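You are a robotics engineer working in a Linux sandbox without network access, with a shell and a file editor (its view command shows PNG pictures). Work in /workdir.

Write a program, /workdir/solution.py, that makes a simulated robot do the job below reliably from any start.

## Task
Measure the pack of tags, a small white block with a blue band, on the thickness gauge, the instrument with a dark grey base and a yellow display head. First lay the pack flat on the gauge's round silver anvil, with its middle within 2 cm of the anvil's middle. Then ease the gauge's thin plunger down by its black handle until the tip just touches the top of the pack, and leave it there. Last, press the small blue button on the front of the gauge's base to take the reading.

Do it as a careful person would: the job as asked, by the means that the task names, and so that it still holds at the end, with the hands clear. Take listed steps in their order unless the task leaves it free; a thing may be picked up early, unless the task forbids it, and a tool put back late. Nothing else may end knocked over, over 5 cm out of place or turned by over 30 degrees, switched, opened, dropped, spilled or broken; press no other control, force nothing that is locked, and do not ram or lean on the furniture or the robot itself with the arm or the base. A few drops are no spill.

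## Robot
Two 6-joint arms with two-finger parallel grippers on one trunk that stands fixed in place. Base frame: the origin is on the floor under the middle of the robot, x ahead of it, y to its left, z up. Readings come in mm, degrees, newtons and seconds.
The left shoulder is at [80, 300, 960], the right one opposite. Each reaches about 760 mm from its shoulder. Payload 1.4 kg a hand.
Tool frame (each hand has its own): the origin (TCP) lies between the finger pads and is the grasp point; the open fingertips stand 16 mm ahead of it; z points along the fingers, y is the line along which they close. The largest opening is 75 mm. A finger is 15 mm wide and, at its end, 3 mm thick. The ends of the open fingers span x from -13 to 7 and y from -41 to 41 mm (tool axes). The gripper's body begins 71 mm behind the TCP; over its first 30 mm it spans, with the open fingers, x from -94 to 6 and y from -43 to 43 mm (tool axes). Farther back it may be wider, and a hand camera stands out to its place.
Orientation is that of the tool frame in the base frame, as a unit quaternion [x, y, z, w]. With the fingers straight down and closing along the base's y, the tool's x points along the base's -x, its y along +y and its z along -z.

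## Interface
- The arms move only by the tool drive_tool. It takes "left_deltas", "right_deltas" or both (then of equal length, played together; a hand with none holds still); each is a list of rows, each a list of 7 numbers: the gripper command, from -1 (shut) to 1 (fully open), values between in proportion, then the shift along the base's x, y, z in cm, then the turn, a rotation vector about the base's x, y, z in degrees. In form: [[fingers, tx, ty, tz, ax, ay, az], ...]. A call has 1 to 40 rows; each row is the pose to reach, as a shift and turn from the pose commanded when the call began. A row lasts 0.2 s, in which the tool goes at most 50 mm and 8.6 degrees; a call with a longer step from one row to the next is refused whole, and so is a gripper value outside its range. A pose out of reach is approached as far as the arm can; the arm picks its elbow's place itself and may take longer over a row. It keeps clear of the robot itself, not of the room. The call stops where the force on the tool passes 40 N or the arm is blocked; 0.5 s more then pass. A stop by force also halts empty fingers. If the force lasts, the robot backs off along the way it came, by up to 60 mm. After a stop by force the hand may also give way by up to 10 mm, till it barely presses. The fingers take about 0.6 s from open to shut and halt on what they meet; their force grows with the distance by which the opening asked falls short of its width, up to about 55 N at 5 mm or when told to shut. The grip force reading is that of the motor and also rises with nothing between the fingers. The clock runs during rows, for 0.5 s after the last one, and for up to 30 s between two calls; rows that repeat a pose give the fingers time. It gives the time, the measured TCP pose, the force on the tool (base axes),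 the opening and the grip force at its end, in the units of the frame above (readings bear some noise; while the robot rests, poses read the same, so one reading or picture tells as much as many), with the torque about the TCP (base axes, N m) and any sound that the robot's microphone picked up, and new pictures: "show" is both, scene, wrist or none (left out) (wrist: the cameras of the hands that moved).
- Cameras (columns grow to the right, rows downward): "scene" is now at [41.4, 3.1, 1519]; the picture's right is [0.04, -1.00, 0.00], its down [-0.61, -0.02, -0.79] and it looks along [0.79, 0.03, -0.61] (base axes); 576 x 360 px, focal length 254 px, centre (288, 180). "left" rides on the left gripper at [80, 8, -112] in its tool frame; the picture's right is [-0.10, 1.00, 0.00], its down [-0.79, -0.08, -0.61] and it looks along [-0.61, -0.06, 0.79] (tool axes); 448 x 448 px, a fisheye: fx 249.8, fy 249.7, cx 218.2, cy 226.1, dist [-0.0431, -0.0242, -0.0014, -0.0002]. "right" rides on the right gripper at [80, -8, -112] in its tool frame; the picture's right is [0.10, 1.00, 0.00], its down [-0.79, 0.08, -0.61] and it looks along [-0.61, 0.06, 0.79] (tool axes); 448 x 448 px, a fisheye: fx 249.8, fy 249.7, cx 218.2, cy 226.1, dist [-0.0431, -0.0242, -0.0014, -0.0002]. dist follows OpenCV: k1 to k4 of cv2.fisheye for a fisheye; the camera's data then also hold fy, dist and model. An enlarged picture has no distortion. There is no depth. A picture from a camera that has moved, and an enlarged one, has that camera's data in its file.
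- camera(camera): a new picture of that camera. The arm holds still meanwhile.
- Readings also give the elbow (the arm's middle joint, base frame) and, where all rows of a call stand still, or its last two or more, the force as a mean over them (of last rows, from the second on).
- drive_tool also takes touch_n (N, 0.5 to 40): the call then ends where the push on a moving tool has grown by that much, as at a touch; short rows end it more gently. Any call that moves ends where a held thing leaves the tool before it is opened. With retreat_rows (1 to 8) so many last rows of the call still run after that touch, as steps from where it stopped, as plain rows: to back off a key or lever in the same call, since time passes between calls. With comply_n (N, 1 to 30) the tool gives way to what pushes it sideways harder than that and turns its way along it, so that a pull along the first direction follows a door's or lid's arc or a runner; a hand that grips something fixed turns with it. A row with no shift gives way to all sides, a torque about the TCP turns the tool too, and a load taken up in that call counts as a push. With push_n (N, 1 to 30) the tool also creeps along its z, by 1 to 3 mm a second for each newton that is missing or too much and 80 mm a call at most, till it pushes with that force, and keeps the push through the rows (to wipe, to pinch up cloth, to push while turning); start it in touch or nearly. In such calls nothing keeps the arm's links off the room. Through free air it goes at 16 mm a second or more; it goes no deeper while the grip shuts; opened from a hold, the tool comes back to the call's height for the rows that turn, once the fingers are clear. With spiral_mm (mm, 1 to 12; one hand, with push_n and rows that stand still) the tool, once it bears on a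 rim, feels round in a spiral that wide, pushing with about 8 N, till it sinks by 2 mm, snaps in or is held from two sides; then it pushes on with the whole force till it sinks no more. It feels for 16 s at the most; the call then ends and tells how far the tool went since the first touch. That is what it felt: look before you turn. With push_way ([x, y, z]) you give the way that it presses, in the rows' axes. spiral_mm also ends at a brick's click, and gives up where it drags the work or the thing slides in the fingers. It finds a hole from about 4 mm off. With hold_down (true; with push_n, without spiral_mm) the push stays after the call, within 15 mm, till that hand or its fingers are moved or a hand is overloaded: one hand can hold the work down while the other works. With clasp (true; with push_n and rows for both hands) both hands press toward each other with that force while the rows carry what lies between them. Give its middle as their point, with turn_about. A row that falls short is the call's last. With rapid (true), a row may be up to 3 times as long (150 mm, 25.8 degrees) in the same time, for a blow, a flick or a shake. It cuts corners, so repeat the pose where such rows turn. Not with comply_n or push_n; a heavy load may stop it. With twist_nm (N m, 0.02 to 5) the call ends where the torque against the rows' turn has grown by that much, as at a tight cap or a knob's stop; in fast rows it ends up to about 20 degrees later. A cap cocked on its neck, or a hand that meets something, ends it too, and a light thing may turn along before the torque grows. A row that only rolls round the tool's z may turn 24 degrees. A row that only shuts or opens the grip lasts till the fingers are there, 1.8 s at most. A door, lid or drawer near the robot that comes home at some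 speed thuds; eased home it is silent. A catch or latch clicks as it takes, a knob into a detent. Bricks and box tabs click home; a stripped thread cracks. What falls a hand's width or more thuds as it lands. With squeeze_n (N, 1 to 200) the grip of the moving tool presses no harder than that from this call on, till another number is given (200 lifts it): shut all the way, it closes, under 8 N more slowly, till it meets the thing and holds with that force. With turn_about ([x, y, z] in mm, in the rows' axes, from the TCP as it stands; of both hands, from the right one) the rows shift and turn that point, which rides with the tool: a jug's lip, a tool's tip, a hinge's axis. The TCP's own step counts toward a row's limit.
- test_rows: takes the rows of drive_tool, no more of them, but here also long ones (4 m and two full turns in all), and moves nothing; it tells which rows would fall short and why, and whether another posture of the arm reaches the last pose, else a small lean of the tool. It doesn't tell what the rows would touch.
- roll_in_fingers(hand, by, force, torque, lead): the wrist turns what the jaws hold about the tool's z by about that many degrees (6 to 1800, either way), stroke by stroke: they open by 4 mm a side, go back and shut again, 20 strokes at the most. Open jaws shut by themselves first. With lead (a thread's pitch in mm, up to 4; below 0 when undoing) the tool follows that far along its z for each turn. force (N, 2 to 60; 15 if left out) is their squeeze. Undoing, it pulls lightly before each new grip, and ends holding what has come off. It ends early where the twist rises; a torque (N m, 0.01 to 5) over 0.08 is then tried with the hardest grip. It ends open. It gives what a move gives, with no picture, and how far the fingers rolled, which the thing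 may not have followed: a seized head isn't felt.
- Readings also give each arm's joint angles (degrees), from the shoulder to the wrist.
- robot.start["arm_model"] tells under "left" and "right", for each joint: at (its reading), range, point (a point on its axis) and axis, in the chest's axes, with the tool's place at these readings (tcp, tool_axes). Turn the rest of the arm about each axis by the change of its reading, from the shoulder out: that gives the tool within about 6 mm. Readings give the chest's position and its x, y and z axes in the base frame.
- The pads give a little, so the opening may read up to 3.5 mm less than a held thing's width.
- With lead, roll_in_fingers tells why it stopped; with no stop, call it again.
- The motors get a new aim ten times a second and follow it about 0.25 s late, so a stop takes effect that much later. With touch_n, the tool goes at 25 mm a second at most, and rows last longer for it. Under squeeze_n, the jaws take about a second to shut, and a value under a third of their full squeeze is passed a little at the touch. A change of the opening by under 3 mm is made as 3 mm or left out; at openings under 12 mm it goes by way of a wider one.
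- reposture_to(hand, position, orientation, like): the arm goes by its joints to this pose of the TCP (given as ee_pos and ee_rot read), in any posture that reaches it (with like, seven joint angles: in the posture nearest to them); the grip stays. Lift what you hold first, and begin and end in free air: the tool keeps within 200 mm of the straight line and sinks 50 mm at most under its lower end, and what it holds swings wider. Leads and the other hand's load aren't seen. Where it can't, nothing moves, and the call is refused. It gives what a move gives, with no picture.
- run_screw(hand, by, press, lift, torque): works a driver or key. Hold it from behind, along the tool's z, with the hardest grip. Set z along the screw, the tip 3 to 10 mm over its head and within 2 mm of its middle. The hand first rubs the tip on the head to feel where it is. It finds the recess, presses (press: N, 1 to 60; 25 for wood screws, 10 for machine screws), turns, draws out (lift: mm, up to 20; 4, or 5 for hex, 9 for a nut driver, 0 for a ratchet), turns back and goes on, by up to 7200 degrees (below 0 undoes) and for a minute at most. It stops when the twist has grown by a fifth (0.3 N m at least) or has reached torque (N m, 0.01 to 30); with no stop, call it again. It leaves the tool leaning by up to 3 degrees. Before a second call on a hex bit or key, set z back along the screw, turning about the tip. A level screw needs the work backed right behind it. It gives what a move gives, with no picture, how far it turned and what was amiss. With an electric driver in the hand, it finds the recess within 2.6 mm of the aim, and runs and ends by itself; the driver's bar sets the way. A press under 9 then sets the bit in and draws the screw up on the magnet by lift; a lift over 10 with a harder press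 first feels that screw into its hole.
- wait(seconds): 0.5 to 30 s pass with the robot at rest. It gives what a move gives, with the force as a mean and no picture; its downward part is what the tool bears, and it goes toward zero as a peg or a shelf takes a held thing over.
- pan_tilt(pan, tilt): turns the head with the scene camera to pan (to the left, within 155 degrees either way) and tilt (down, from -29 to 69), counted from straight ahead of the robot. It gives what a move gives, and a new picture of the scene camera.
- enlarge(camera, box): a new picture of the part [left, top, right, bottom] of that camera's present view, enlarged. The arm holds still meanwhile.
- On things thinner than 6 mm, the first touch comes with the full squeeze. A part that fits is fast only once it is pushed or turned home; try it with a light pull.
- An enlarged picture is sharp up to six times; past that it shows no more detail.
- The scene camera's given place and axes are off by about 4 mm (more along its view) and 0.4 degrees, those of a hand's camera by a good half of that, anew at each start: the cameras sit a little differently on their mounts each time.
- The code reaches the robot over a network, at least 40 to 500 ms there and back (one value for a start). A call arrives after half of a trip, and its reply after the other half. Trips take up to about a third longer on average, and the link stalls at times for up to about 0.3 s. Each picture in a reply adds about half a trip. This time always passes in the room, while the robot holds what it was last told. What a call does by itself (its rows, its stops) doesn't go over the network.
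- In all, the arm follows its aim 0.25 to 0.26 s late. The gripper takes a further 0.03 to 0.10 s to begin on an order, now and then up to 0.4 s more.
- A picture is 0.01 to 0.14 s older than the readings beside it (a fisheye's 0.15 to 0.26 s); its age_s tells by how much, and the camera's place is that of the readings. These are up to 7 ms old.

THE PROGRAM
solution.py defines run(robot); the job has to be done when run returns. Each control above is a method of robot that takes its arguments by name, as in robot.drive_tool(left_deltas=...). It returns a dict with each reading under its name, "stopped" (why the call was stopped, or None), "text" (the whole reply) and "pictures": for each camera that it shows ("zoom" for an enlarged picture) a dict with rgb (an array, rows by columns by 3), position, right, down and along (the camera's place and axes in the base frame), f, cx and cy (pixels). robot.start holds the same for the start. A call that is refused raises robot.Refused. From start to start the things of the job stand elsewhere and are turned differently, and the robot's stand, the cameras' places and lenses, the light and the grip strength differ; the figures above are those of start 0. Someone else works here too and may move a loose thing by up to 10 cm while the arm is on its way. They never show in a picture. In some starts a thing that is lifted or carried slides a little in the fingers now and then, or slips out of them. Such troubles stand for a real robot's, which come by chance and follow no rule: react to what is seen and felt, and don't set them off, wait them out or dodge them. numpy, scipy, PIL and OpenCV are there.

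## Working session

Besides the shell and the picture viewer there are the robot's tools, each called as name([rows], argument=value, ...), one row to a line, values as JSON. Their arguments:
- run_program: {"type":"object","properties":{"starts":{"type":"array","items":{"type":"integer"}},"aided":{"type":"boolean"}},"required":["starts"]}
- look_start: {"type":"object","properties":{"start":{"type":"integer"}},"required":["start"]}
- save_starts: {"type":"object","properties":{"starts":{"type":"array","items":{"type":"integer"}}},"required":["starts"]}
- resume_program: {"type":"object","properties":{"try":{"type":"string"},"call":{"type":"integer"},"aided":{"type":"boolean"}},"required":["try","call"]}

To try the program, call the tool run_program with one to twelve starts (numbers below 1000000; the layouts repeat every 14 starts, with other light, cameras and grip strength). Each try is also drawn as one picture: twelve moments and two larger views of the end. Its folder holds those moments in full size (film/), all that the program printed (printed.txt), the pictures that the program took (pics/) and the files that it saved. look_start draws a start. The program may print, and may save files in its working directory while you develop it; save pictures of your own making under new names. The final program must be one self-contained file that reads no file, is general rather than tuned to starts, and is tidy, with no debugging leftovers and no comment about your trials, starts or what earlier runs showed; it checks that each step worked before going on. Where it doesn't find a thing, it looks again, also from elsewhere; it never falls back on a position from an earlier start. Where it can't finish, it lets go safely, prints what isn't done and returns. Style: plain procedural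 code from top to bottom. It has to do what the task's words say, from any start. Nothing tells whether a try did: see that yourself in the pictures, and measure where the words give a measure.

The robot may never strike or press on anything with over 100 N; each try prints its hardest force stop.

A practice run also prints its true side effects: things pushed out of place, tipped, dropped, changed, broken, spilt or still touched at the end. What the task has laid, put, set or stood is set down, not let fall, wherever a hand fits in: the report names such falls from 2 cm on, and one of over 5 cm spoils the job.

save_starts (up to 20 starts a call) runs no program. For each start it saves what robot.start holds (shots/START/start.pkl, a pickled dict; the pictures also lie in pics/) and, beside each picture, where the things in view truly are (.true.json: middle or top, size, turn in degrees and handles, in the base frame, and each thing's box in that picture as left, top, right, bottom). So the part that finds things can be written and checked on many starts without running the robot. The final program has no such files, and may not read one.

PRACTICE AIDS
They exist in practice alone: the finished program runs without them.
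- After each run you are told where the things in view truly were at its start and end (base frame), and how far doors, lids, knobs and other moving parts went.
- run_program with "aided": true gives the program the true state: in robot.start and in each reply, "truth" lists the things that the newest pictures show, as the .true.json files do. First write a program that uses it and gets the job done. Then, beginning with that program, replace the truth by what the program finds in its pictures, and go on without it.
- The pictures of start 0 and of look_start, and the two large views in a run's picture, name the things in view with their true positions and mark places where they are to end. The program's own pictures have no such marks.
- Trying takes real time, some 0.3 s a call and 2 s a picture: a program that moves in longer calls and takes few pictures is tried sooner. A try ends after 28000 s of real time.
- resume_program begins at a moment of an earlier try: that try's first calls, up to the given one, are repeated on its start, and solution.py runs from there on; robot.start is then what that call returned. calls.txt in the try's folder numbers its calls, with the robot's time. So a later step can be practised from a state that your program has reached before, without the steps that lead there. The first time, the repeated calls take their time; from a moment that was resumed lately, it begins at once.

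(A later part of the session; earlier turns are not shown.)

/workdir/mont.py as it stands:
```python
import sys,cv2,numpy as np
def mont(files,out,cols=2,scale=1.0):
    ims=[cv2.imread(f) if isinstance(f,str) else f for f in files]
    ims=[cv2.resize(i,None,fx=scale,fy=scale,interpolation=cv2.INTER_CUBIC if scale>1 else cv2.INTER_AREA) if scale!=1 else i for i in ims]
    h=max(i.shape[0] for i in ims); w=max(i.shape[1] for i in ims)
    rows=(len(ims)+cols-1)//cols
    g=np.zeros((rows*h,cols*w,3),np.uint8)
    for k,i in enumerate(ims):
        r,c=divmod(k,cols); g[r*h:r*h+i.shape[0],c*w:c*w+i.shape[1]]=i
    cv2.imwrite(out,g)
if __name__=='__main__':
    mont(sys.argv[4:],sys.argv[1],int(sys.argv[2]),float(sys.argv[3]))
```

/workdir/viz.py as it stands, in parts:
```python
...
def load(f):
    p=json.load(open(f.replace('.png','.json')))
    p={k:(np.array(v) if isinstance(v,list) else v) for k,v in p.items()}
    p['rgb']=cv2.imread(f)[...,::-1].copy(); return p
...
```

run_program(starts=[0,3,6,9,2,4], aided=true)

```text
start 0: the program ran to its end; ended at 29 s after 22 calls; force stops 0; side effects: none; picture: runs/004_start0/film.png
truly, at the start (base frame, mm): blank tag pack middle [550.0, -43.0, 875.0], turned -180.0 degrees; thickness gauge anvil top [670.0, -225.0, 950.0], turned 90.0 degrees; thickness gauge plunger middle [670.0, -216.0, 1066.0], slid to 0.1 (shut 0.0, open 50.0); thickness gauge read button middle [630.0, -133.0, 891.0], slid to -0.0 (shut 0.0, open 3.0); tool unit top drawer middle [750.0, 89.0, 728.0], slid to 0.0 (shut 0.0, open 408.0)
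truly, at the end (base frame, mm): blank tag pack middle [645.0, -70.0, 875.0], turned 179.0 degrees; thickness gauge anvil top [670.0, -225.0, 950.0], turned 90.0 degrees; thickness gauge plunger middle [670.0, -216.0, 1066.0], slid to 0.1 (shut 0.0, open 50.0); thickness gauge read button middle [630.0, -133.0, 891.0], slid to -0.0 (shut 0.0, open 3.0); wafer carrier middle [882.0, -170.0, 867.0], turned 170.0 degrees; tool unit top drawer middle [750.0, 89.0, 728.0], slid to 0.0 (shut 0.0, open 408.0); wafer tweezers middle [912.0, -34.0, 864.0], turned 110.0 degrees; chip tray middle [862.0, -360.0, 864.0], turned 175.0 degrees; spray bottle middle [863.0, -430.0, 995.0], turned 180.0 degrees; oxidised wafer middle [1019.0, -61.0, 900.0], turned 137.0 degrees; yellow wafer stand middle [1020.0, -60.0, 880.0], turned 90.0 degrees
truly, parts that move: thickness gauge plunger slides from 0 (shut) to 50 (open) mm: 0.1 at the start, 0.1 to 0.1 on the way, 0.1 at the end; thickness gauge read button slides from 0 (shut) to 3 (open) mm: -0 at the start, -0 to -0 on the way, -0 at the end; tool unit top drawer slides from 0 (shut) to 408 (open) mm: 0 at the start, 0 to 0 on the way, 0 at the end; second spray bottle trigger turns from 0 (shut) to 20 (open) degrees: -0 at the start, -0 to -0 on the way, -0 at the end
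left to [ 400  300 1020] err [-0.6  0.4  0.4] [0.4 0.6 0. ] F [2.4, -1.0, 0.4] q [-3.9, -5.3, 0.0, 104.0, 49.3, 76.9, -20.2] w 75.0 None 2.1
right to [ 370 -340  950] err [ 0.  -0.4 -0.7] [-0.5  0.6 -0.3] F [5.0, -0.6, 1.6] q [-8.7, -11.9, 0.0, 126.1, 31.6, 85.7, -7.3] w 75.0 None 4.2
right to [ 400 -250 1020] err [ 0.8  1.1 -1.8] [ 0.4 -0.2  0.6] F [-2.0, -1.9, -3.5] q [11.0, -14.5, 0.0, 117.4, 32.2, 97.0, 7.5] w 75.0 None 8.4
right to [460. -43. 960.] err [-1.1 -2.5  3.4] [ 0.1 -0.4  0. ] F [-3.1, -3.5, -1.3] q [39.2, 19.3, 0.0, 93.5, 29.1, 116.6, 29.8] w 75.0 None 11.0
pack {'name': 'blank tag pack', 'centre': [550.0, -43.0, 875.0], 'size': [86.0, 54.0, 30.0], 'yaw': -180.0, 'tilt': 0, 'foot_top_z': [860.0, 890.0]}
right to [495. -43. 930.] err [-0.4  4.5  6.2] [ 0.4 -0.2 -0.1] F [-1.8, -0.7, 0.9] q [37.9, 24.8, 0.0, 94.9, 16.6, 118.0, 26.8] w 75.0 None 13.0
right to [460. -43. 985.] err [  1.1  -2.1 -12.8] [-0.6  0.7  0.2] F [0.1, -0.9, -1.4] q [40.1, 17.5, 0.0, 95.9, 25.1, 119.4, 28.2] w 75.0 None 14.9
right to [ 560. -225.  985.] err [-3.2 -2.6  7. ] [-0.1 -0.6 -0.7] F [-4.3, -0.5, -1.0] q [10.5, 16.8, 0.0, 94.5, 18.7, 98.7, 7.1] w 75.0 None 17.3
left to [ 574.7  124.6 1021.3] err [1.  1.3 2.4] [-0.3 -0.8  0.5] F [-8.9, 0.8, -3.0] q [8.6, 38.0, 0.0, 55.6, 48.7, 45.5, -43.0] w 75.0 None 20.7
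right to [ 600. -203. 1100.] err [0.7 3.1 1.3] [ 0.5 -0.5  0. ] F [-5.4, -1.4, -3.2] q [13.4, 20.3, 0.0, 73.3, 24.5, 101.6, 6.7] w 0.0 None 23.5
right to [ 560.  -95. 1030.] err [ 1.8 -0.7 -0.9] [0.2 0.4 0.5] F [-6.8, -5.9, -3.8] q [30.1, 38.2, 0.0, 51.3, 53.1, 125.4, 37.2] w 0.0 None 26.5
right to [ 595. -100.  950.] err [-2.9  1.4  2.9] [-0.1  0.3  0.3] F [-4.2, -2.4, -0.7] q [28.3, 48.0, 0.0, 50.6, 48.0, 126.4, 41.7] w 0.0 None 28.1

start 3: the program ran to its end; ended at 35 s after 22 calls; force stops 0; side effects: none; picture: runs/004_start3/film.png
truly, at the start (base frame, mm): blank tag pack middle [526.0, -131.0, 875.0], turned -180.0 degrees; thickness gauge anvil top [620.0, -275.0, 950.0], turned 90.0 degrees; thickness gauge plunger middle [620.0, -266.0, 1066.0], slid to 0.1 (shut 0.0, open 50.0); thickness gauge read button middle [580.0, -183.0, 891.0], slid to -0.0 (shut 0.0, open 3.0); wafer carrier middle [790.0, -277.0, 867.0], turned 170.0 degrees; chip tray middle [770.0, -467.0, 864.0], turned 175.0 degrees; tool unit top drawer middle [700.0, 39.0, 728.0], slid to 0.0 (shut 0.0, open 408.0); spray bottle middle [771.0, -537.0, 995.0], turned 180.0 degrees
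truly, at the end (base frame, mm): blank tag pack middle [526.0, -131.0, 875.0], turned -180.0 degrees; thickness gauge anvil top [620.0, -275.0, 950.0], turned 90.0 degrees; thickness gauge plunger middle [620.0, -266.0, 1066.0], slid to 0.1 (shut 0.0, open 50.0); thickness gauge read button middle [580.0, -183.0, 891.0], slid to -0.0 (shut 0.0, open 3.0); wafer tweezers middle [820.0, -141.0, 864.0], turned 110.0 degrees; wafer carrier middle [790.0, -277.0, 867.0], turned 170.0 degrees; tool unit top drawer middle [700.0, 39.0, 728.0], slid to 0.0 (shut 0.0, open 408.0); chip tray middle [770.0, -467.0, 864.0], turned 175.0 degrees; oxidised wafer middle [969.0, -111.0, 900.0], turned 137.0 degrees; lid middle [920.0, -357.0, 986.0], turned 180.0 degrees; photoresist bottle middle [920.0, -357.0, 926.0], turned 180.0 degrees; yellow wafer stand middle [970.0, -110.0, 880.0], turned 90.0 degrees
truly, parts that move: thickness gauge plunger slides from 0 (shut) to 50 (open) mm: 0.1 at the start, 0.1 to 0.1 on the way, 0.1 at the end; thickness gauge read button slides from 0 (shut) to 3 (open) mm: -0 at the start, -0 to -0 on the way, -0 at the end; tool unit top drawer slides from 0 (shut) to 408 (open) mm: 0 at the start, 0 to 0 on the way, 0 at the end; second spray bottle trigger turns from 0 (shut) to 20 (open) degrees: -0 at the start, -0 to -0 on the way, -0 at the end
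left to [ 400  300 1020] err [-1.   0.4 -1.5] [0.3 0.6 0.3] F [4.3, -1.6, 2.7] q [-3.9, -5.5, 0.0, 104.6, 48.8, 77.0, -19.9] w 74.9 None 2.2
right to [ 370 -340  950] err [ 0.8  0.8 -0.6] [ 0.   0.3 -0.1] F [5.5, 0.8, 2.2] q [-8.9, -11.9, 0.0, 126.2, 31.3, 85.0, -7.1] w 74.9 None 4.7
right to [ 400 -250 1020] err [-0.7 -1.7  0.6] [-0.2 -0.2  0.2] F [-0.9, -0.8, 0.8] q [10.8, -14.8, 0.0, 117.2, 32.9, 97.6, 7.5] w 74.9 None 9.8
right to [ 436. -131.  960.] err [-3.7 -1.8 -1.8] [-0.1  0.4  0.3] F [-3.3, -2.6, -1.2] q [30.3, 4.1, 0.0, 113.3, 22.1, 110.7, 22.3] w 74.9 None 11.9
pack {'name': 'blank tag pack', 'centre': [526.0, -131.0, 875.0], 'size': [86.0, 54.0, 30.0], 'yaw': -180.0, 'tilt': 0, 'foot_top_z': [860.0, 890.0]}
right to [ 471. -131.  930.] err [2.5 3.9 8. ] [ 0.9 -0.6 -0.3] F [0.0, 0.3, 1.6] q [28.7, 10.4, 0.0, 114.7, 7.9, 111.4, 20.0] w 74.9 None 14.7
right to [ 436. -131.  985.] err [  1.5  -2.9 -13.6] [-1.   0.9  0.3] F [0.0, -0.7, -2.1] q [31.0, 2.1, 0.0, 114.9, 18.4, 113.3, 20.5] w 74.9 None 17.4
right to [ 510. -275.  985.] err [-3.2  0.9  5.9] [ 0.4 -0.4 -0.8] F [-3.9, 0.1, -1.5] q [4.3, 4.9, 0.0, 109.1, 15.7, 93.7, 3.7] w 74.9 None 19.8
left to [ 524.7   74.6 1021.3] err [1.6 3.8 3.9] [-0.6 -0.7  0.4] F [-8.7, 1.4, -3.0] q [15.6, 26.1, 0.0, 74.8, 36.5, 49.8, -35.7] w 74.9 None 23.7
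right to [ 550. -253. 1100.] err [1.3 0.1 3.2] [ 0.4 -0.8  0.6] F [-2.1, -0.7, -1.1] q [7.0, 6.6, 0.0, 90.3, 20.5, 95.6, 3.3] w 0.0 None 27.5
right to [ 510. -145. 1030.] err [ 0.5  0.9 -0.2] [-0.2  0.5  0.3] F [-6.6, -3.9, -3.5] q [27.9, 19.5, 0.0, 79.7, 42.5, 124.4, 35.1] w 0.0 None 31.4
right to [ 545. -150.  950.] err [0.9 0.5 5.6] [ 0.1 -0.4  0.3] F [3.1, 2.3, 2.4] q [25.4, 29.1, 0.0, 81.8, 33.2, 124.8, 38.6] w 0.0 None 33.2

start 6: the program ran to its end; ended at 28 s after 22 calls; force stops 0; side effects: none; picture: runs/004_start6/film.png
truly, at the start (base frame, mm): blank tag pack middle [561.0, 42.0, 875.0], turned -180.0 degrees; thickness gauge anvil top [620.0, -175.0, 950.0], turned 90.0 degrees; thickness gauge plunger middle [620.0, -166.0, 1066.0], slid to 0.1 (shut 0.0, open 50.0); thickness gauge read button middle [580.0, -83.0, 891.0], slid to -0.0 (shut 0.0, open 3.0); tool unit top drawer middle [700.0, 139.0, 728.0], slid to 0.0 (shut 0.0, open 408.0); chip tray middle [770.0, -363.0, 864.0], turned 175.0 degrees; spray bottle middle [771.0, -433.0, 995.0], turned 180.0 degrees; wafer carrier middle [790.0, -173.0, 867.0], turned 170.0 degrees
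truly, at the end (base frame, mm): blank tag pack middle [561.0, 42.0, 875.0], turned -180.0 degrees; thickness gauge anvil top [620.0, -175.0, 950.0], turned 90.0 degrees; thickness gauge plunger middle [620.0, -166.0, 1066.0], slid to 0.1 (shut 0.0, open 50.0); thickness gauge read button middle [580.0, -83.0, 891.0], slid to -0.0 (shut 0.0, open 3.0); wafer tweezers middle [820.0, -37.0, 864.0], turned 110.0 degrees; wafer carrier middle [790.0, -173.0, 867.0], turned 170.0 degrees; tool unit top drawer middle [700.0, 139.0, 728.0], slid to 0.0 (shut 0.0, open 408.0); chip tray middle [770.0, -363.0, 864.0], turned 175.0 degrees; oxidised wafer middle [969.0, -11.0, 900.0], turned 137.0 degrees; lid middle [920.0, -253.0, 986.0], turned 180.0 degrees; photoresist bottle middle [920.0, -253.0, 926.0], turned 180.0 degrees; yellow wafer stand middle [970.0, -10.0, 880.0], turned 90.0 degrees
truly, parts that move: thickness gauge plunger slides from 0 (shut) to 50 (open) mm: 0.1 at the start, 0.1 to 0.1 on the way, 0.1 at the end; thickness gauge read button slides from 0 (shut) to 3 (open) mm: -0 at the start, -0 to -0 on the way, -0 at the end; tool unit top drawer slides from 0 (shut) to 408 (open) mm: 0 at the start, 0 to 0 on the way, 0 at the end; tool unit third drawer slides from 0 (shut) to 408 (open) mm: 0 at the start, 0 to 0 on the way, 0 at the end; second spray bottle trigger turns from 0 (shut) to 20 (open) degrees: -0 at the start, -0 to -0 on the way, -0 at the end
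left to [ 400  300 1020] err [-0.8  0.1 -1. ] [0.3 0.6 0.3] F [4.5, -0.5, 3.4] q [-3.8, -5.4, 0.0, 104.3, 49.1, 77.1, -19.9] w 75.0 None 2.0
right to [ 370 -340  950] err [ 0.6 -0.7 -0.9] [-0.3  0.4 -0.2] F [0.6, 1.2, 0.2] q [-8.9, -11.8, 0.0, 126.1, 31.4, 85.4, -7.4] w 75.0 None 3.9
right to [ 400 -250 1020] err [-3.3 -1.2 -2.9] [0.1 0.1 0.6] F [-0.2, -2.2, -3.1] q [10.7, -15.2, 0.0, 118.1, 32.6, 97.0, 7.3] w 75.0 None 8.0
right to [471.  42. 960.] err [0.  0.5 8.3] [ 0.5 -0.7 -0. ] F [-3.9, -6.1, -2.2] q [46.6, 35.8, 0.0, 67.4, 41.3, 121.1, 36.7] w 75.0 None 11.1
pack {'name': 'blank tag pack', 'centre': [561.0, 42.0, 875.0], 'size': [86.0, 54.0, 30.0], 'yaw': -180.0, 'tilt': 0, 'foot_top_z': [860.0, 890.0]}
right to [506.  42. 930.] err [0.4 4.5 4.6] [ 0.6 -0.1  0. ] F [-0.4, 0.1, 1.4] q [44.8, 40.4, 0.0, 70.1, 29.1, 122.3, 32.8] w 75.0 None 13.0
right to [471.  42. 985.] err [  5.7  -2.3 -11.8] [-0.8  0.3 -0.1] F [2.2, 3.0, 0.5] q [47.0, 34.3, 0.0, 70.9, 36.4, 124.4, 34.3] w 75.0 None 15.0
right to [ 510. -175.  985.] err [-2.5 -0.1 -0.9] [-0.5  0.5 -0.3] F [4.4, 2.8, 4.0] q [19.9, 10.6, 0.0, 103.3, 18.4, 105.6, 13.1] w 75.0 None 17.5
left to [ 524.7  174.6 1021.3] err [-0.5  3.8  3.7] [-0.5 -0.5  0.5] F [-5.4, -1.0, -2.4] q [2.5, 24.5, 0.0, 75.3, 48.0, 41.8, -50.2] w 75.0 None 20.5
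right to [ 550. -153. 1100.] err [-0.9 -2.9  5. ] [ 0.7 -0.7  0.3] F [-1.1, -0.3, 0.0] q [21.4, 11.9, 0.0, 83.3, 23.8, 108.4, 10.7] w 0.0 None 23.2
right to [ 510.  -45. 1030.] err [-1.2 -1.3 -2.5] [0.2 0.4 0.5] F [-4.3, -4.8, -2.6] q [38.8, 35.4, 0.0, 55.3, 57.7, 130.5, 46.6] w 0.0 None 25.9
right to [545. -50. 950.] err [-1.2  3.3  3.9] [-0.6 -0.1  0.1] F [-2.5, -2.9, -0.3] q [36.5, 45.8, 0.0, 53.8, 52.6, 131.2, 50.5] w 0.0 None 27.4

start 9: the program ran to its end; ended at 24 s after 22 calls; force stops 0; side effects: none; picture: runs/004_start9/film.png
truly, at the start (base frame, mm): blank tag pack middle [535.0, -55.0, 875.0], turned -180.0 degrees; thickness gauge anvil top [620.0, -225.0, 950.0], turned 90.0 degrees; thickness gauge plunger middle [620.0, -216.0, 1066.0], slid to 0.1 (shut 0.0, open 50.0); thickness gauge read button middle [580.0, -133.0, 891.0], slid to -0.0 (shut 0.0, open 3.0); tool unit top drawer middle [700.0, 89.0, 728.0], slid to 0.0 (shut 0.0, open 408.0); wafer carrier middle [790.0, -217.0, 867.0], turned 170.0 degrees; spray bottle middle [771.0, -477.0, 995.0], turned 180.0 degrees
truly, at the end (base frame, mm): blank tag pack middle [535.0, -55.0, 875.0], turned -180.0 degrees; thickness gauge anvil top [620.0, -225.0, 950.0], turned 90.0 degrees; thickness gauge plunger middle [620.0, -216.0, 1066.0], slid to 0.1 (shut 0.0, open 50.0); thickness gauge read button middle [580.0, -133.0, 891.0], slid to -0.0 (shut 0.0, open 3.0); wafer carrier middle [790.0, -217.0, 867.0], turned 170.0 degrees; wafer tweezers middle [820.0, -81.0, 864.0], turned 110.0 degrees; tool unit top drawer middle [700.0, 89.0, 728.0], slid to 0.0 (shut 0.0, open 408.0); chip tray middle [770.0, -407.0, 864.0], turned 175.0 degrees; lid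 middle [920.0, -297.0, 986.0], turned 180.0 degrees; photoresist bottle middle [920.0, -297.0, 926.0], turned 180.0 degrees; oxidised wafer middle [969.0, -61.0, 900.0], turned 137.0 degrees; yellow wafer stand middle [970.0, -60.0, 880.0], turned 90.0 degrees; spray bottle middle [771.0, -477.0, 995.0], turned 180.0 degrees
truly, parts that move: thickness gauge plunger slides from 0 (shut) to 50 (open) mm: 0.1 at the start, 0.1 to 0.1 on the way, 0.1 at the end; thickness gauge read button slides from 0 (shut) to 3 (open) mm: -0 at the start, -0 to -0 on the way, -0 at the end; tool unit top drawer slides from 0 (shut) to 408 (open) mm: 0 at the start, 0 to 0 on the way, 0 at the end; second spray bottle trigger turns from 0 (shut) to 20 (open) degrees: -0 at the start, -0 to -0 on the way, -0 at the end
left to [ 400  300 1020] err [ 1.1  0.5 -1.4] [0.1 0.2 0.2] F [2.3, 0.0, 1.9] q [-4.1, -5.2, 0.0, 104.4, 48.5, 76.7, -20.0] w 74.9 None 2.0
right to [ 370 -340  950] err [ 0.7  0.1 -1.3] [ 0.1  0.2 -0.2] F [3.5, 1.2, 1.5] q [-8.9, -12.0, 0.0, 126.5, 31.1, 85.1, -7.2] w 74.9 None 4.0
right to [ 400 -250 1020] err [-1.8 -1.5 -2.1] [-0.4 -0.   0.6] F [-1.5, -0.5, -2.4] q [10.9, -14.9, 0.0, 117.7, 32.6, 97.4, 7.0] w 74.9 None 7.3
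right to [445. -55. 960.] err [-1.6 -1.9  4.2] [ 0.3 -0.  -0. ] F [-3.7, -5.2, -2.9] q [39.3, 15.2, 0.0, 98.5, 28.3, 116.5, 30.1] w 74.9 None 9.7
pack {'name': 'blank tag pack', 'centre': [535.0, -55.0, 875.0], 'size': [86.0, 54.0, 30.0], 'yaw': -180.0, 'tilt': 0, 'foot_top_z': [860.0, 890.0]}
right to [480. -55. 930.] err [2.  4.6 6.1] [ 0.8 -0.4 -0.3] F [-0.2, -0.2, 1.7] q [37.6, 21.1, 0.0, 100.6, 14.4, 117.8, 26.8] w 74.9 None 11.2
right to [445. -55. 985.] err [ -0.1  -2.8 -14.3] [-1.2  0.8  0.1] F [1.1, -0.3, -1.7] q [40.4, 13.5, 0.0, 101.3, 24.2, 119.9, 28.3] w 74.9 None 12.9
right to [ 510. -225.  985.] err [-0.1  2.9  3.3] [ 0.3 -0.2 -0.6] F [0.5, 0.1, 0.4] q [12.6, 7.5, 0.0, 106.6, 16.5, 100.0, 8.8] w 74.9 None 14.9
left to [ 524.7  124.6 1021.3] err [-1.8  2.4  3. ] [-0.2 -0.3  0.4] F [-9.7, 0.1, -4.4] q [9.5, 24.2, 0.0, 76.6, 41.5, 45.9, -42.3] w 74.9 None 17.6
right to [ 550. -203. 1100.] err [-0.7 -2.3  6.1] [ 0.7 -0.7  0.3] F [-3.8, -1.2, -3.5] q [14.4, 8.3, 0.0, 87.5, 22.2, 102.1, 7.1] w 0.0 None 19.9
right to [ 510.  -95. 1030.] err [ 1.4 -0.7 -0.9] [-0.3  0.4  0.8] F [-3.8, -4.6, -2.4] q [33.5, 26.5, 0.0, 69.4, 48.9, 127.6, 40.3] w 0.0 None 22.2
right to [ 545. -100.  950.] err [-1.4  2.2  3.9] [-0.2 -0.   0.1] F [0.1, 0.0, 2.0] q [31.3, 36.1, 0.0, 70.6, 41.7, 128.3, 44.9] w 0.0 None 23.6

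start 2: the program ran to its end; ended at 22 s after 22 calls; force stops 0; side effects: none; picture: runs/004_start2/film.png
truly, at the start (base frame, mm): blank tag pack middle [610.0, -18.0, 875.0], turned -180.0 degrees; thickness gauge anvil top [670.0, -175.0, 950.0], turned 90.0 degrees; thickness gauge plunger middle [670.0, -166.0, 1066.0], slid to 0.1 (shut 0.0, open 50.0); thickness gauge read button middle [630.0, -83.0, 891.0], slid to -0.0 (shut 0.0, open 3.0); tool unit top drawer middle [750.0, 139.0, 728.0], slid to 0.0 (shut 0.0, open 408.0)
truly, at the end (base frame, mm): blank tag pack middle [658.0, -44.0, 875.0], turned 179.0 degrees; thickness gauge anvil top [670.0, -175.0, 950.0], turned 90.0 degrees; thickness gauge plunger middle [670.0, -166.0, 1066.0], slid to 0.1 (shut 0.0, open 50.0); thickness gauge read button middle [630.0, -83.0, 891.0], slid to -0.0 (shut 0.0, open 3.0); wafer carrier middle [885.0, -120.0, 867.0], turned 170.0 degrees; tool unit top drawer middle [750.0, 139.0, 728.0], slid to 0.0 (shut 0.0, open 408.0); wafer tweezers middle [915.0, 16.0, 864.0], turned 110.0 degrees; chip tray middle [865.0, -310.0, 864.0], turned 175.0 degrees; spray bottle middle [865.0, -380.0, 995.0], turned 180.0 degrees; oxidised wafer middle [1019.0, -11.0, 900.0], turned 137.0 degrees; yellow wafer stand middle [1020.0, -10.0, 880.0], turned 90.0 degrees; tool unit third drawer middle [750.0, 142.0, 574.0], slid to 0.0 (shut 0.0, open 408.0)
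truly, parts that move: thickness gauge plunger slides from 0 (shut) to 50 (open) mm: 0.1 at the start, 0.1 to 0.1 on the way, 0.1 at the end; thickness gauge read button slides from 0 (shut) to 3 (open) mm: -0 at the start, -0 to -0 on the way, -0 at the end; tool unit top drawer slides from 0 (shut) to 408 (open) mm: 0 at the start, 0 to 0 on the way, 0 at the end; tool unit third drawer slides from 0 (shut) to 408 (open) mm: 0 at the start, 0 to 0 on the way, 0 at the end; second spray bottle trigger turns from 0 (shut) to 20 (open) degrees: -0 at the start, -0 to -0 on the way, -0 at the end
left to [ 400  300 1020] err [-0.1  0.  -0.5] [0.4 0.6 0.2] F [3.7, -0.7, 1.7] q [-3.8, -5.2, 0.0, 104.1, 49.1, 77.1, -19.9] w 75.0 None 2.0
right to [ 370 -340  950] err [ 0.6  0.7 -0.3] [-0.3  0.4 -0.2] F [3.3, 0.3, 1.7] q [-8.6, -11.8, 0.0, 126.0, 31.6, 85.5, -7.1] w 75.0 None 3.7
right to [ 400 -250 1020] err [-1.1 -1.2 -3.1] [ 0.1 -0.   0.3] F [-3.8, -2.5, -4.7] q [10.8, -14.8, 0.0, 117.9, 32.3, 97.3, 7.5] w 75.0 None 6.8
right to [520. -18. 960.] err [-0.2 -1.4  6.9] [ 0.6 -0.6  0.4] F [-4.0, -5.0, -0.9] q [36.9, 33.3, 0.0, 72.5, 34.4, 114.8, 27.6] w 75.0 None 9.3
pack {'name': 'blank tag pack', 'centre': [610.0, -18.0, 875.0], 'size': [86.0, 54.0, 30.0], 'yaw': -180.0, 'tilt': 0, 'foot_top_z': [860.0, 890.0]}
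right to [555. -18. 930.] err [-0.8  4.8  4.7] [ 0.6 -0.1 -0.2] F [-3.4, -1.6, 1.0] q [35.9, 39.1, 0.0, 72.8, 24.0, 116.6, 25.6] w 75.0 None 10.7
right to [520. -18. 985.] err [  3.8  -1.5 -10. ] [-0.8  0.2 -0.1] F [4.2, 3.5, 0.5] q [37.7, 31.9, 0.0, 75.0, 30.3, 118.4, 26.1] w 75.0 None 12.2
right to [ 560. -175.  985.] err [-2.8 -1.8 -3.6] [-0.4  1.1 -0.3] F [3.9, 1.6, -0.1] q [17.3, 21.1, 0.0, 90.0, 21.4, 103.5, 11.5] w 75.0 None 14.1
left to [ 574.7  174.6 1021.3] err [0.5 3.  5. ] [-0.6 -0.8  0.4] F [-2.4, 0.5, -1.0] q [2.3, 38.6, 0.0, 53.1, 56.1, 41.5, -50.6] w 75.0 None 16.6
right to [ 600. -153. 1100.] err [0.  0.2 9.4] [ 0.6 -1.6  0.1] F [-4.5, -1.4, -3.2] q [19.6, 23.2, 0.0, 68.2, 26.4, 107.1, 9.5] w 0.0 None 18.7
right to [ 560.  -45. 1030.] err [ 0.8  0.6 -1.3] [0.1 0.4 0.7] F [-1.7, -2.1, -1.3] q [35.2, 54.9, 0.0, 20.5, 70.4, 128.2, 42.2] w 0.0 None 20.7
right to [595. -50. 950.] err [-3.4  0.2 -6.9] [-0.3  0.7 -0. ] F [2.3, 1.7, 0.0] q [33.0, 63.7, 0.0, 22.8, 63.8, 128.9, 47.0] w 0.0 None 22.1

start 4: the program ran to its end; ended at 27 s after 22 calls; force stops 0; side effects: none; picture: runs/004_start4/film.png
truly, at the start (base frame, mm): blank tag pack middle [490.0, -21.0, 875.0], turned 180.0 degrees; thickness gauge anvil top [620.0, -225.0, 950.0], turned 90.0 degrees; thickness gauge plunger middle [620.0, -216.0, 1066.0], slid to 0.1 (shut 0.0, open 50.0); thickness gauge read button middle [580.0, -133.0, 891.0], slid to -0.0 (shut 0.0, open 3.0); chip tray middle [770.0, -318.0, 864.0], turned 175.0 degrees; spray bottle middle [771.0, -388.0, 995.0], turned 180.0 degrees; tool unit top drawer middle [700.0, 89.0, 728.0], slid to 0.0 (shut 0.0, open 408.0); wafer carrier middle [790.0, -128.0, 867.0], turned 170.0 degrees
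truly, at the end (base frame, mm): blank tag pack middle [529.0, -52.0, 875.0], turned 180.0 degrees; thickness gauge anvil top [620.0, -225.0, 950.0], turned 90.0 degrees; thickness gauge plunger middle [620.0, -216.0, 1066.0], slid to 0.1 (shut 0.0, open 50.0); thickness gauge read button middle [580.0, -133.0, 891.0], slid to -0.0 (shut 0.0, open 3.0); wafer carrier middle [790.0, -128.0, 867.0], turned 170.0 degrees; wafer tweezers middle [820.0, 8.0, 864.0], turned 110.0 degrees; tool unit top drawer middle [700.0, 89.0, 728.0], slid to 0.0 (shut 0.0, open 408.0); chip tray middle [770.0, -318.0, 864.0], turned 175.0 degrees; spray bottle middle [771.0, -388.0, 995.0], turned 180.0 degrees; lid middle [920.0, -208.0, 986.0], turned 180.0 degrees; photoresist bottle middle [920.0, -208.0, 926.0], turned 180.0 degrees; second spray bottle trigger middle [807.0, -388.0, 1085.0], turned to -0.0 degrees (shut 0.0, open 20.0); oxidised wafer middle [969.0, -61.0, 900.0], turned 137.0 degrees; yellow wafer stand middle [970.0, -60.0, 880.0], turned 90.0 degrees
truly, parts that move: thickness gauge plunger slides from 0 (shut) to 50 (open) mm: 0.1 at the start, 0.1 to 0.1 on the way, 0.1 at the end; thickness gauge read button slides from 0 (shut) to 3 (open) mm: -0 at the start, -0 to -0 on the way, -0 at the end; tool unit top drawer slides from 0 (shut) to 408 (open) mm: 0 at the start, 0 to 0 on the way, 0 at the end; second spray bottle trigger turns from 0 (shut) to 20 (open) degrees: -0 at the start, -0 to -0 on the way, -0 at the end
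left to [ 400  300 1020] err [ 0.  -0.5 -1.2] [-0.1  0.7  0.5] F [1.9, -1.0, 2.3] q [-4.0, -5.2, 0.0, 104.3, 48.9, 76.7, -19.6] w 75.0 None 2.0
right to [ 370 -340  950] err [ 0.6  1.5 -0.1] [-0.3  0.4 -0.3] F [1.6, -0.5, 1.9] q [-8.5, -12.0, 0.0, 126.1, 31.5, 85.6, -6.8] w 75.0 None 4.2
right to [ 400 -250 1020] err [-2.7 -0.2 -2.9] [ 0.1 -0.4  0.4] F [-0.6, -1.1, -1.8] q [11.1, -15.4, 0.0, 118.4, 32.1, 97.5, 7.5] w 75.0 None 8.0
right to [400. -21. 960.] err [ 1.  -3.3  3.5] [ 0.2 -0.2  0.1] F [-2.2, -3.8, -1.7] q [47.2, 14.0, 0.0, 99.6, 31.9, 121.1, 37.3] w 75.0 None 10.5
pack {'name': 'blank tag pack', 'centre': [490.0, -21.0, 875.0], 'size': [86.0, 54.0, 30.0], 'yaw': 180.0, 'tilt': 0, 'foot_top_z': [860.0, 890.0]}
right to [435. -21. 930.] err [-0.3  3.5  3.4] [ 0.7 -0.2  0.2] F [0.7, 2.5, 1.3] q [45.6, 19.0, 0.0, 103.2, 17.5, 122.8, 33.4] w 75.0 None 12.4
right to [400. -21. 985.] err [ 1.2 -2.5 -9.5] [-1.4  0.8 -0.2] F [-0.1, -1.8, -1.8] q [48.9, 12.9, 0.0, 100.1, 30.6, 125.6, 36.4] w 75.0 None 14.3
right to [ 510. -225.  985.] err [-4.4  1.9  4.9] [ 0.5 -0.1 -0.5] F [-4.2, -0.2, 0.1] q [12.5, 6.5, 0.0, 107.2, 16.8, 99.6, 8.8] w 75.0 None 16.9
left to [ 524.7  124.6 1021.3] err [-0.9  3.7  3.8] [-0.1 -0.9  0.2] F [-7.4, -0.3, -2.9] q [9.3, 24.1, 0.0, 76.7, 41.4, 45.9, -42.8] w 75.0 None 19.8
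right to [ 550. -203. 1100.] err [ 3.1 -0.9  1.5] [ 0.3 -0.9  0.3] F [-1.9, -1.2, -1.7] q [14.5, 9.0, 0.0, 87.8, 21.0, 102.4, 6.9] w 0.0 None 22.6
right to [ 510.  -95. 1030.] err [ 1.2 -1.3  0.5] [0.2 0.3 0.4] F [-4.7, -3.1, -3.5] q [33.4, 26.3, 0.0, 69.4, 49.0, 127.6, 40.8] w 0.0 None 25.3
right to [ 545. -100.  950.] err [-1.7  2.3  2.3] [-0.5  0.5  0.2] F [-2.7, -2.0, -0.1] q [31.3, 36.5, 0.0, 70.1, 42.3, 128.2, 44.8] w 0.0 None 26.8
```

```bash
cd /workdir; cat > dat.py <<'EOF'
import pickle,numpy as np,cv2,glob
from mont import mont
def log(run): return pickle.load(open(f'runs/{run}/log.pkl','rb'))
def pics(run):
    out={}
    for tag,r in log(run):
        if tag=='move': continue
        for c,p in r.get('pictures',{}).items():
            out[tag if c=='zoom' else tag+':'+c]=p
    return out
def bgr(p,txt=None):
    im=np.ascontiguousarray(p['rgb'][...,::-1])
    if txt: cv2.putText(im,txt,(4,14),0,.5,(0,0,255),1)
    return im
EOF
python3 -c "
from dat import *
P=pics('004_start0'); print(list(P))
ks=['scene_gauge','pack_far:right','pack_far_z','pack_near_z','anvil_z','left:left','left_gauge','left_anvil','handle_z','left_handle','button:right','button_z']
mont([bgr(P[k],k) for k in ks],'m.png',4,0.85)
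"
```

```text
['start:scene', 'start:right', 'start:left', 'scene:scene', 'scene_gauge', 'scene_pack', 'pack_far:scene', 'pack_far:right', 'pack_far_z', 'pack_near:right', 'pack_near_z', 'anvil:right', 'anvil_z', 'left:scene', 'left:left', 'left_gauge', 'left_anvil', 'handle:right', 'handle_z', 'left_handle', 'button:scene', 'button:right', 'button_z']
```

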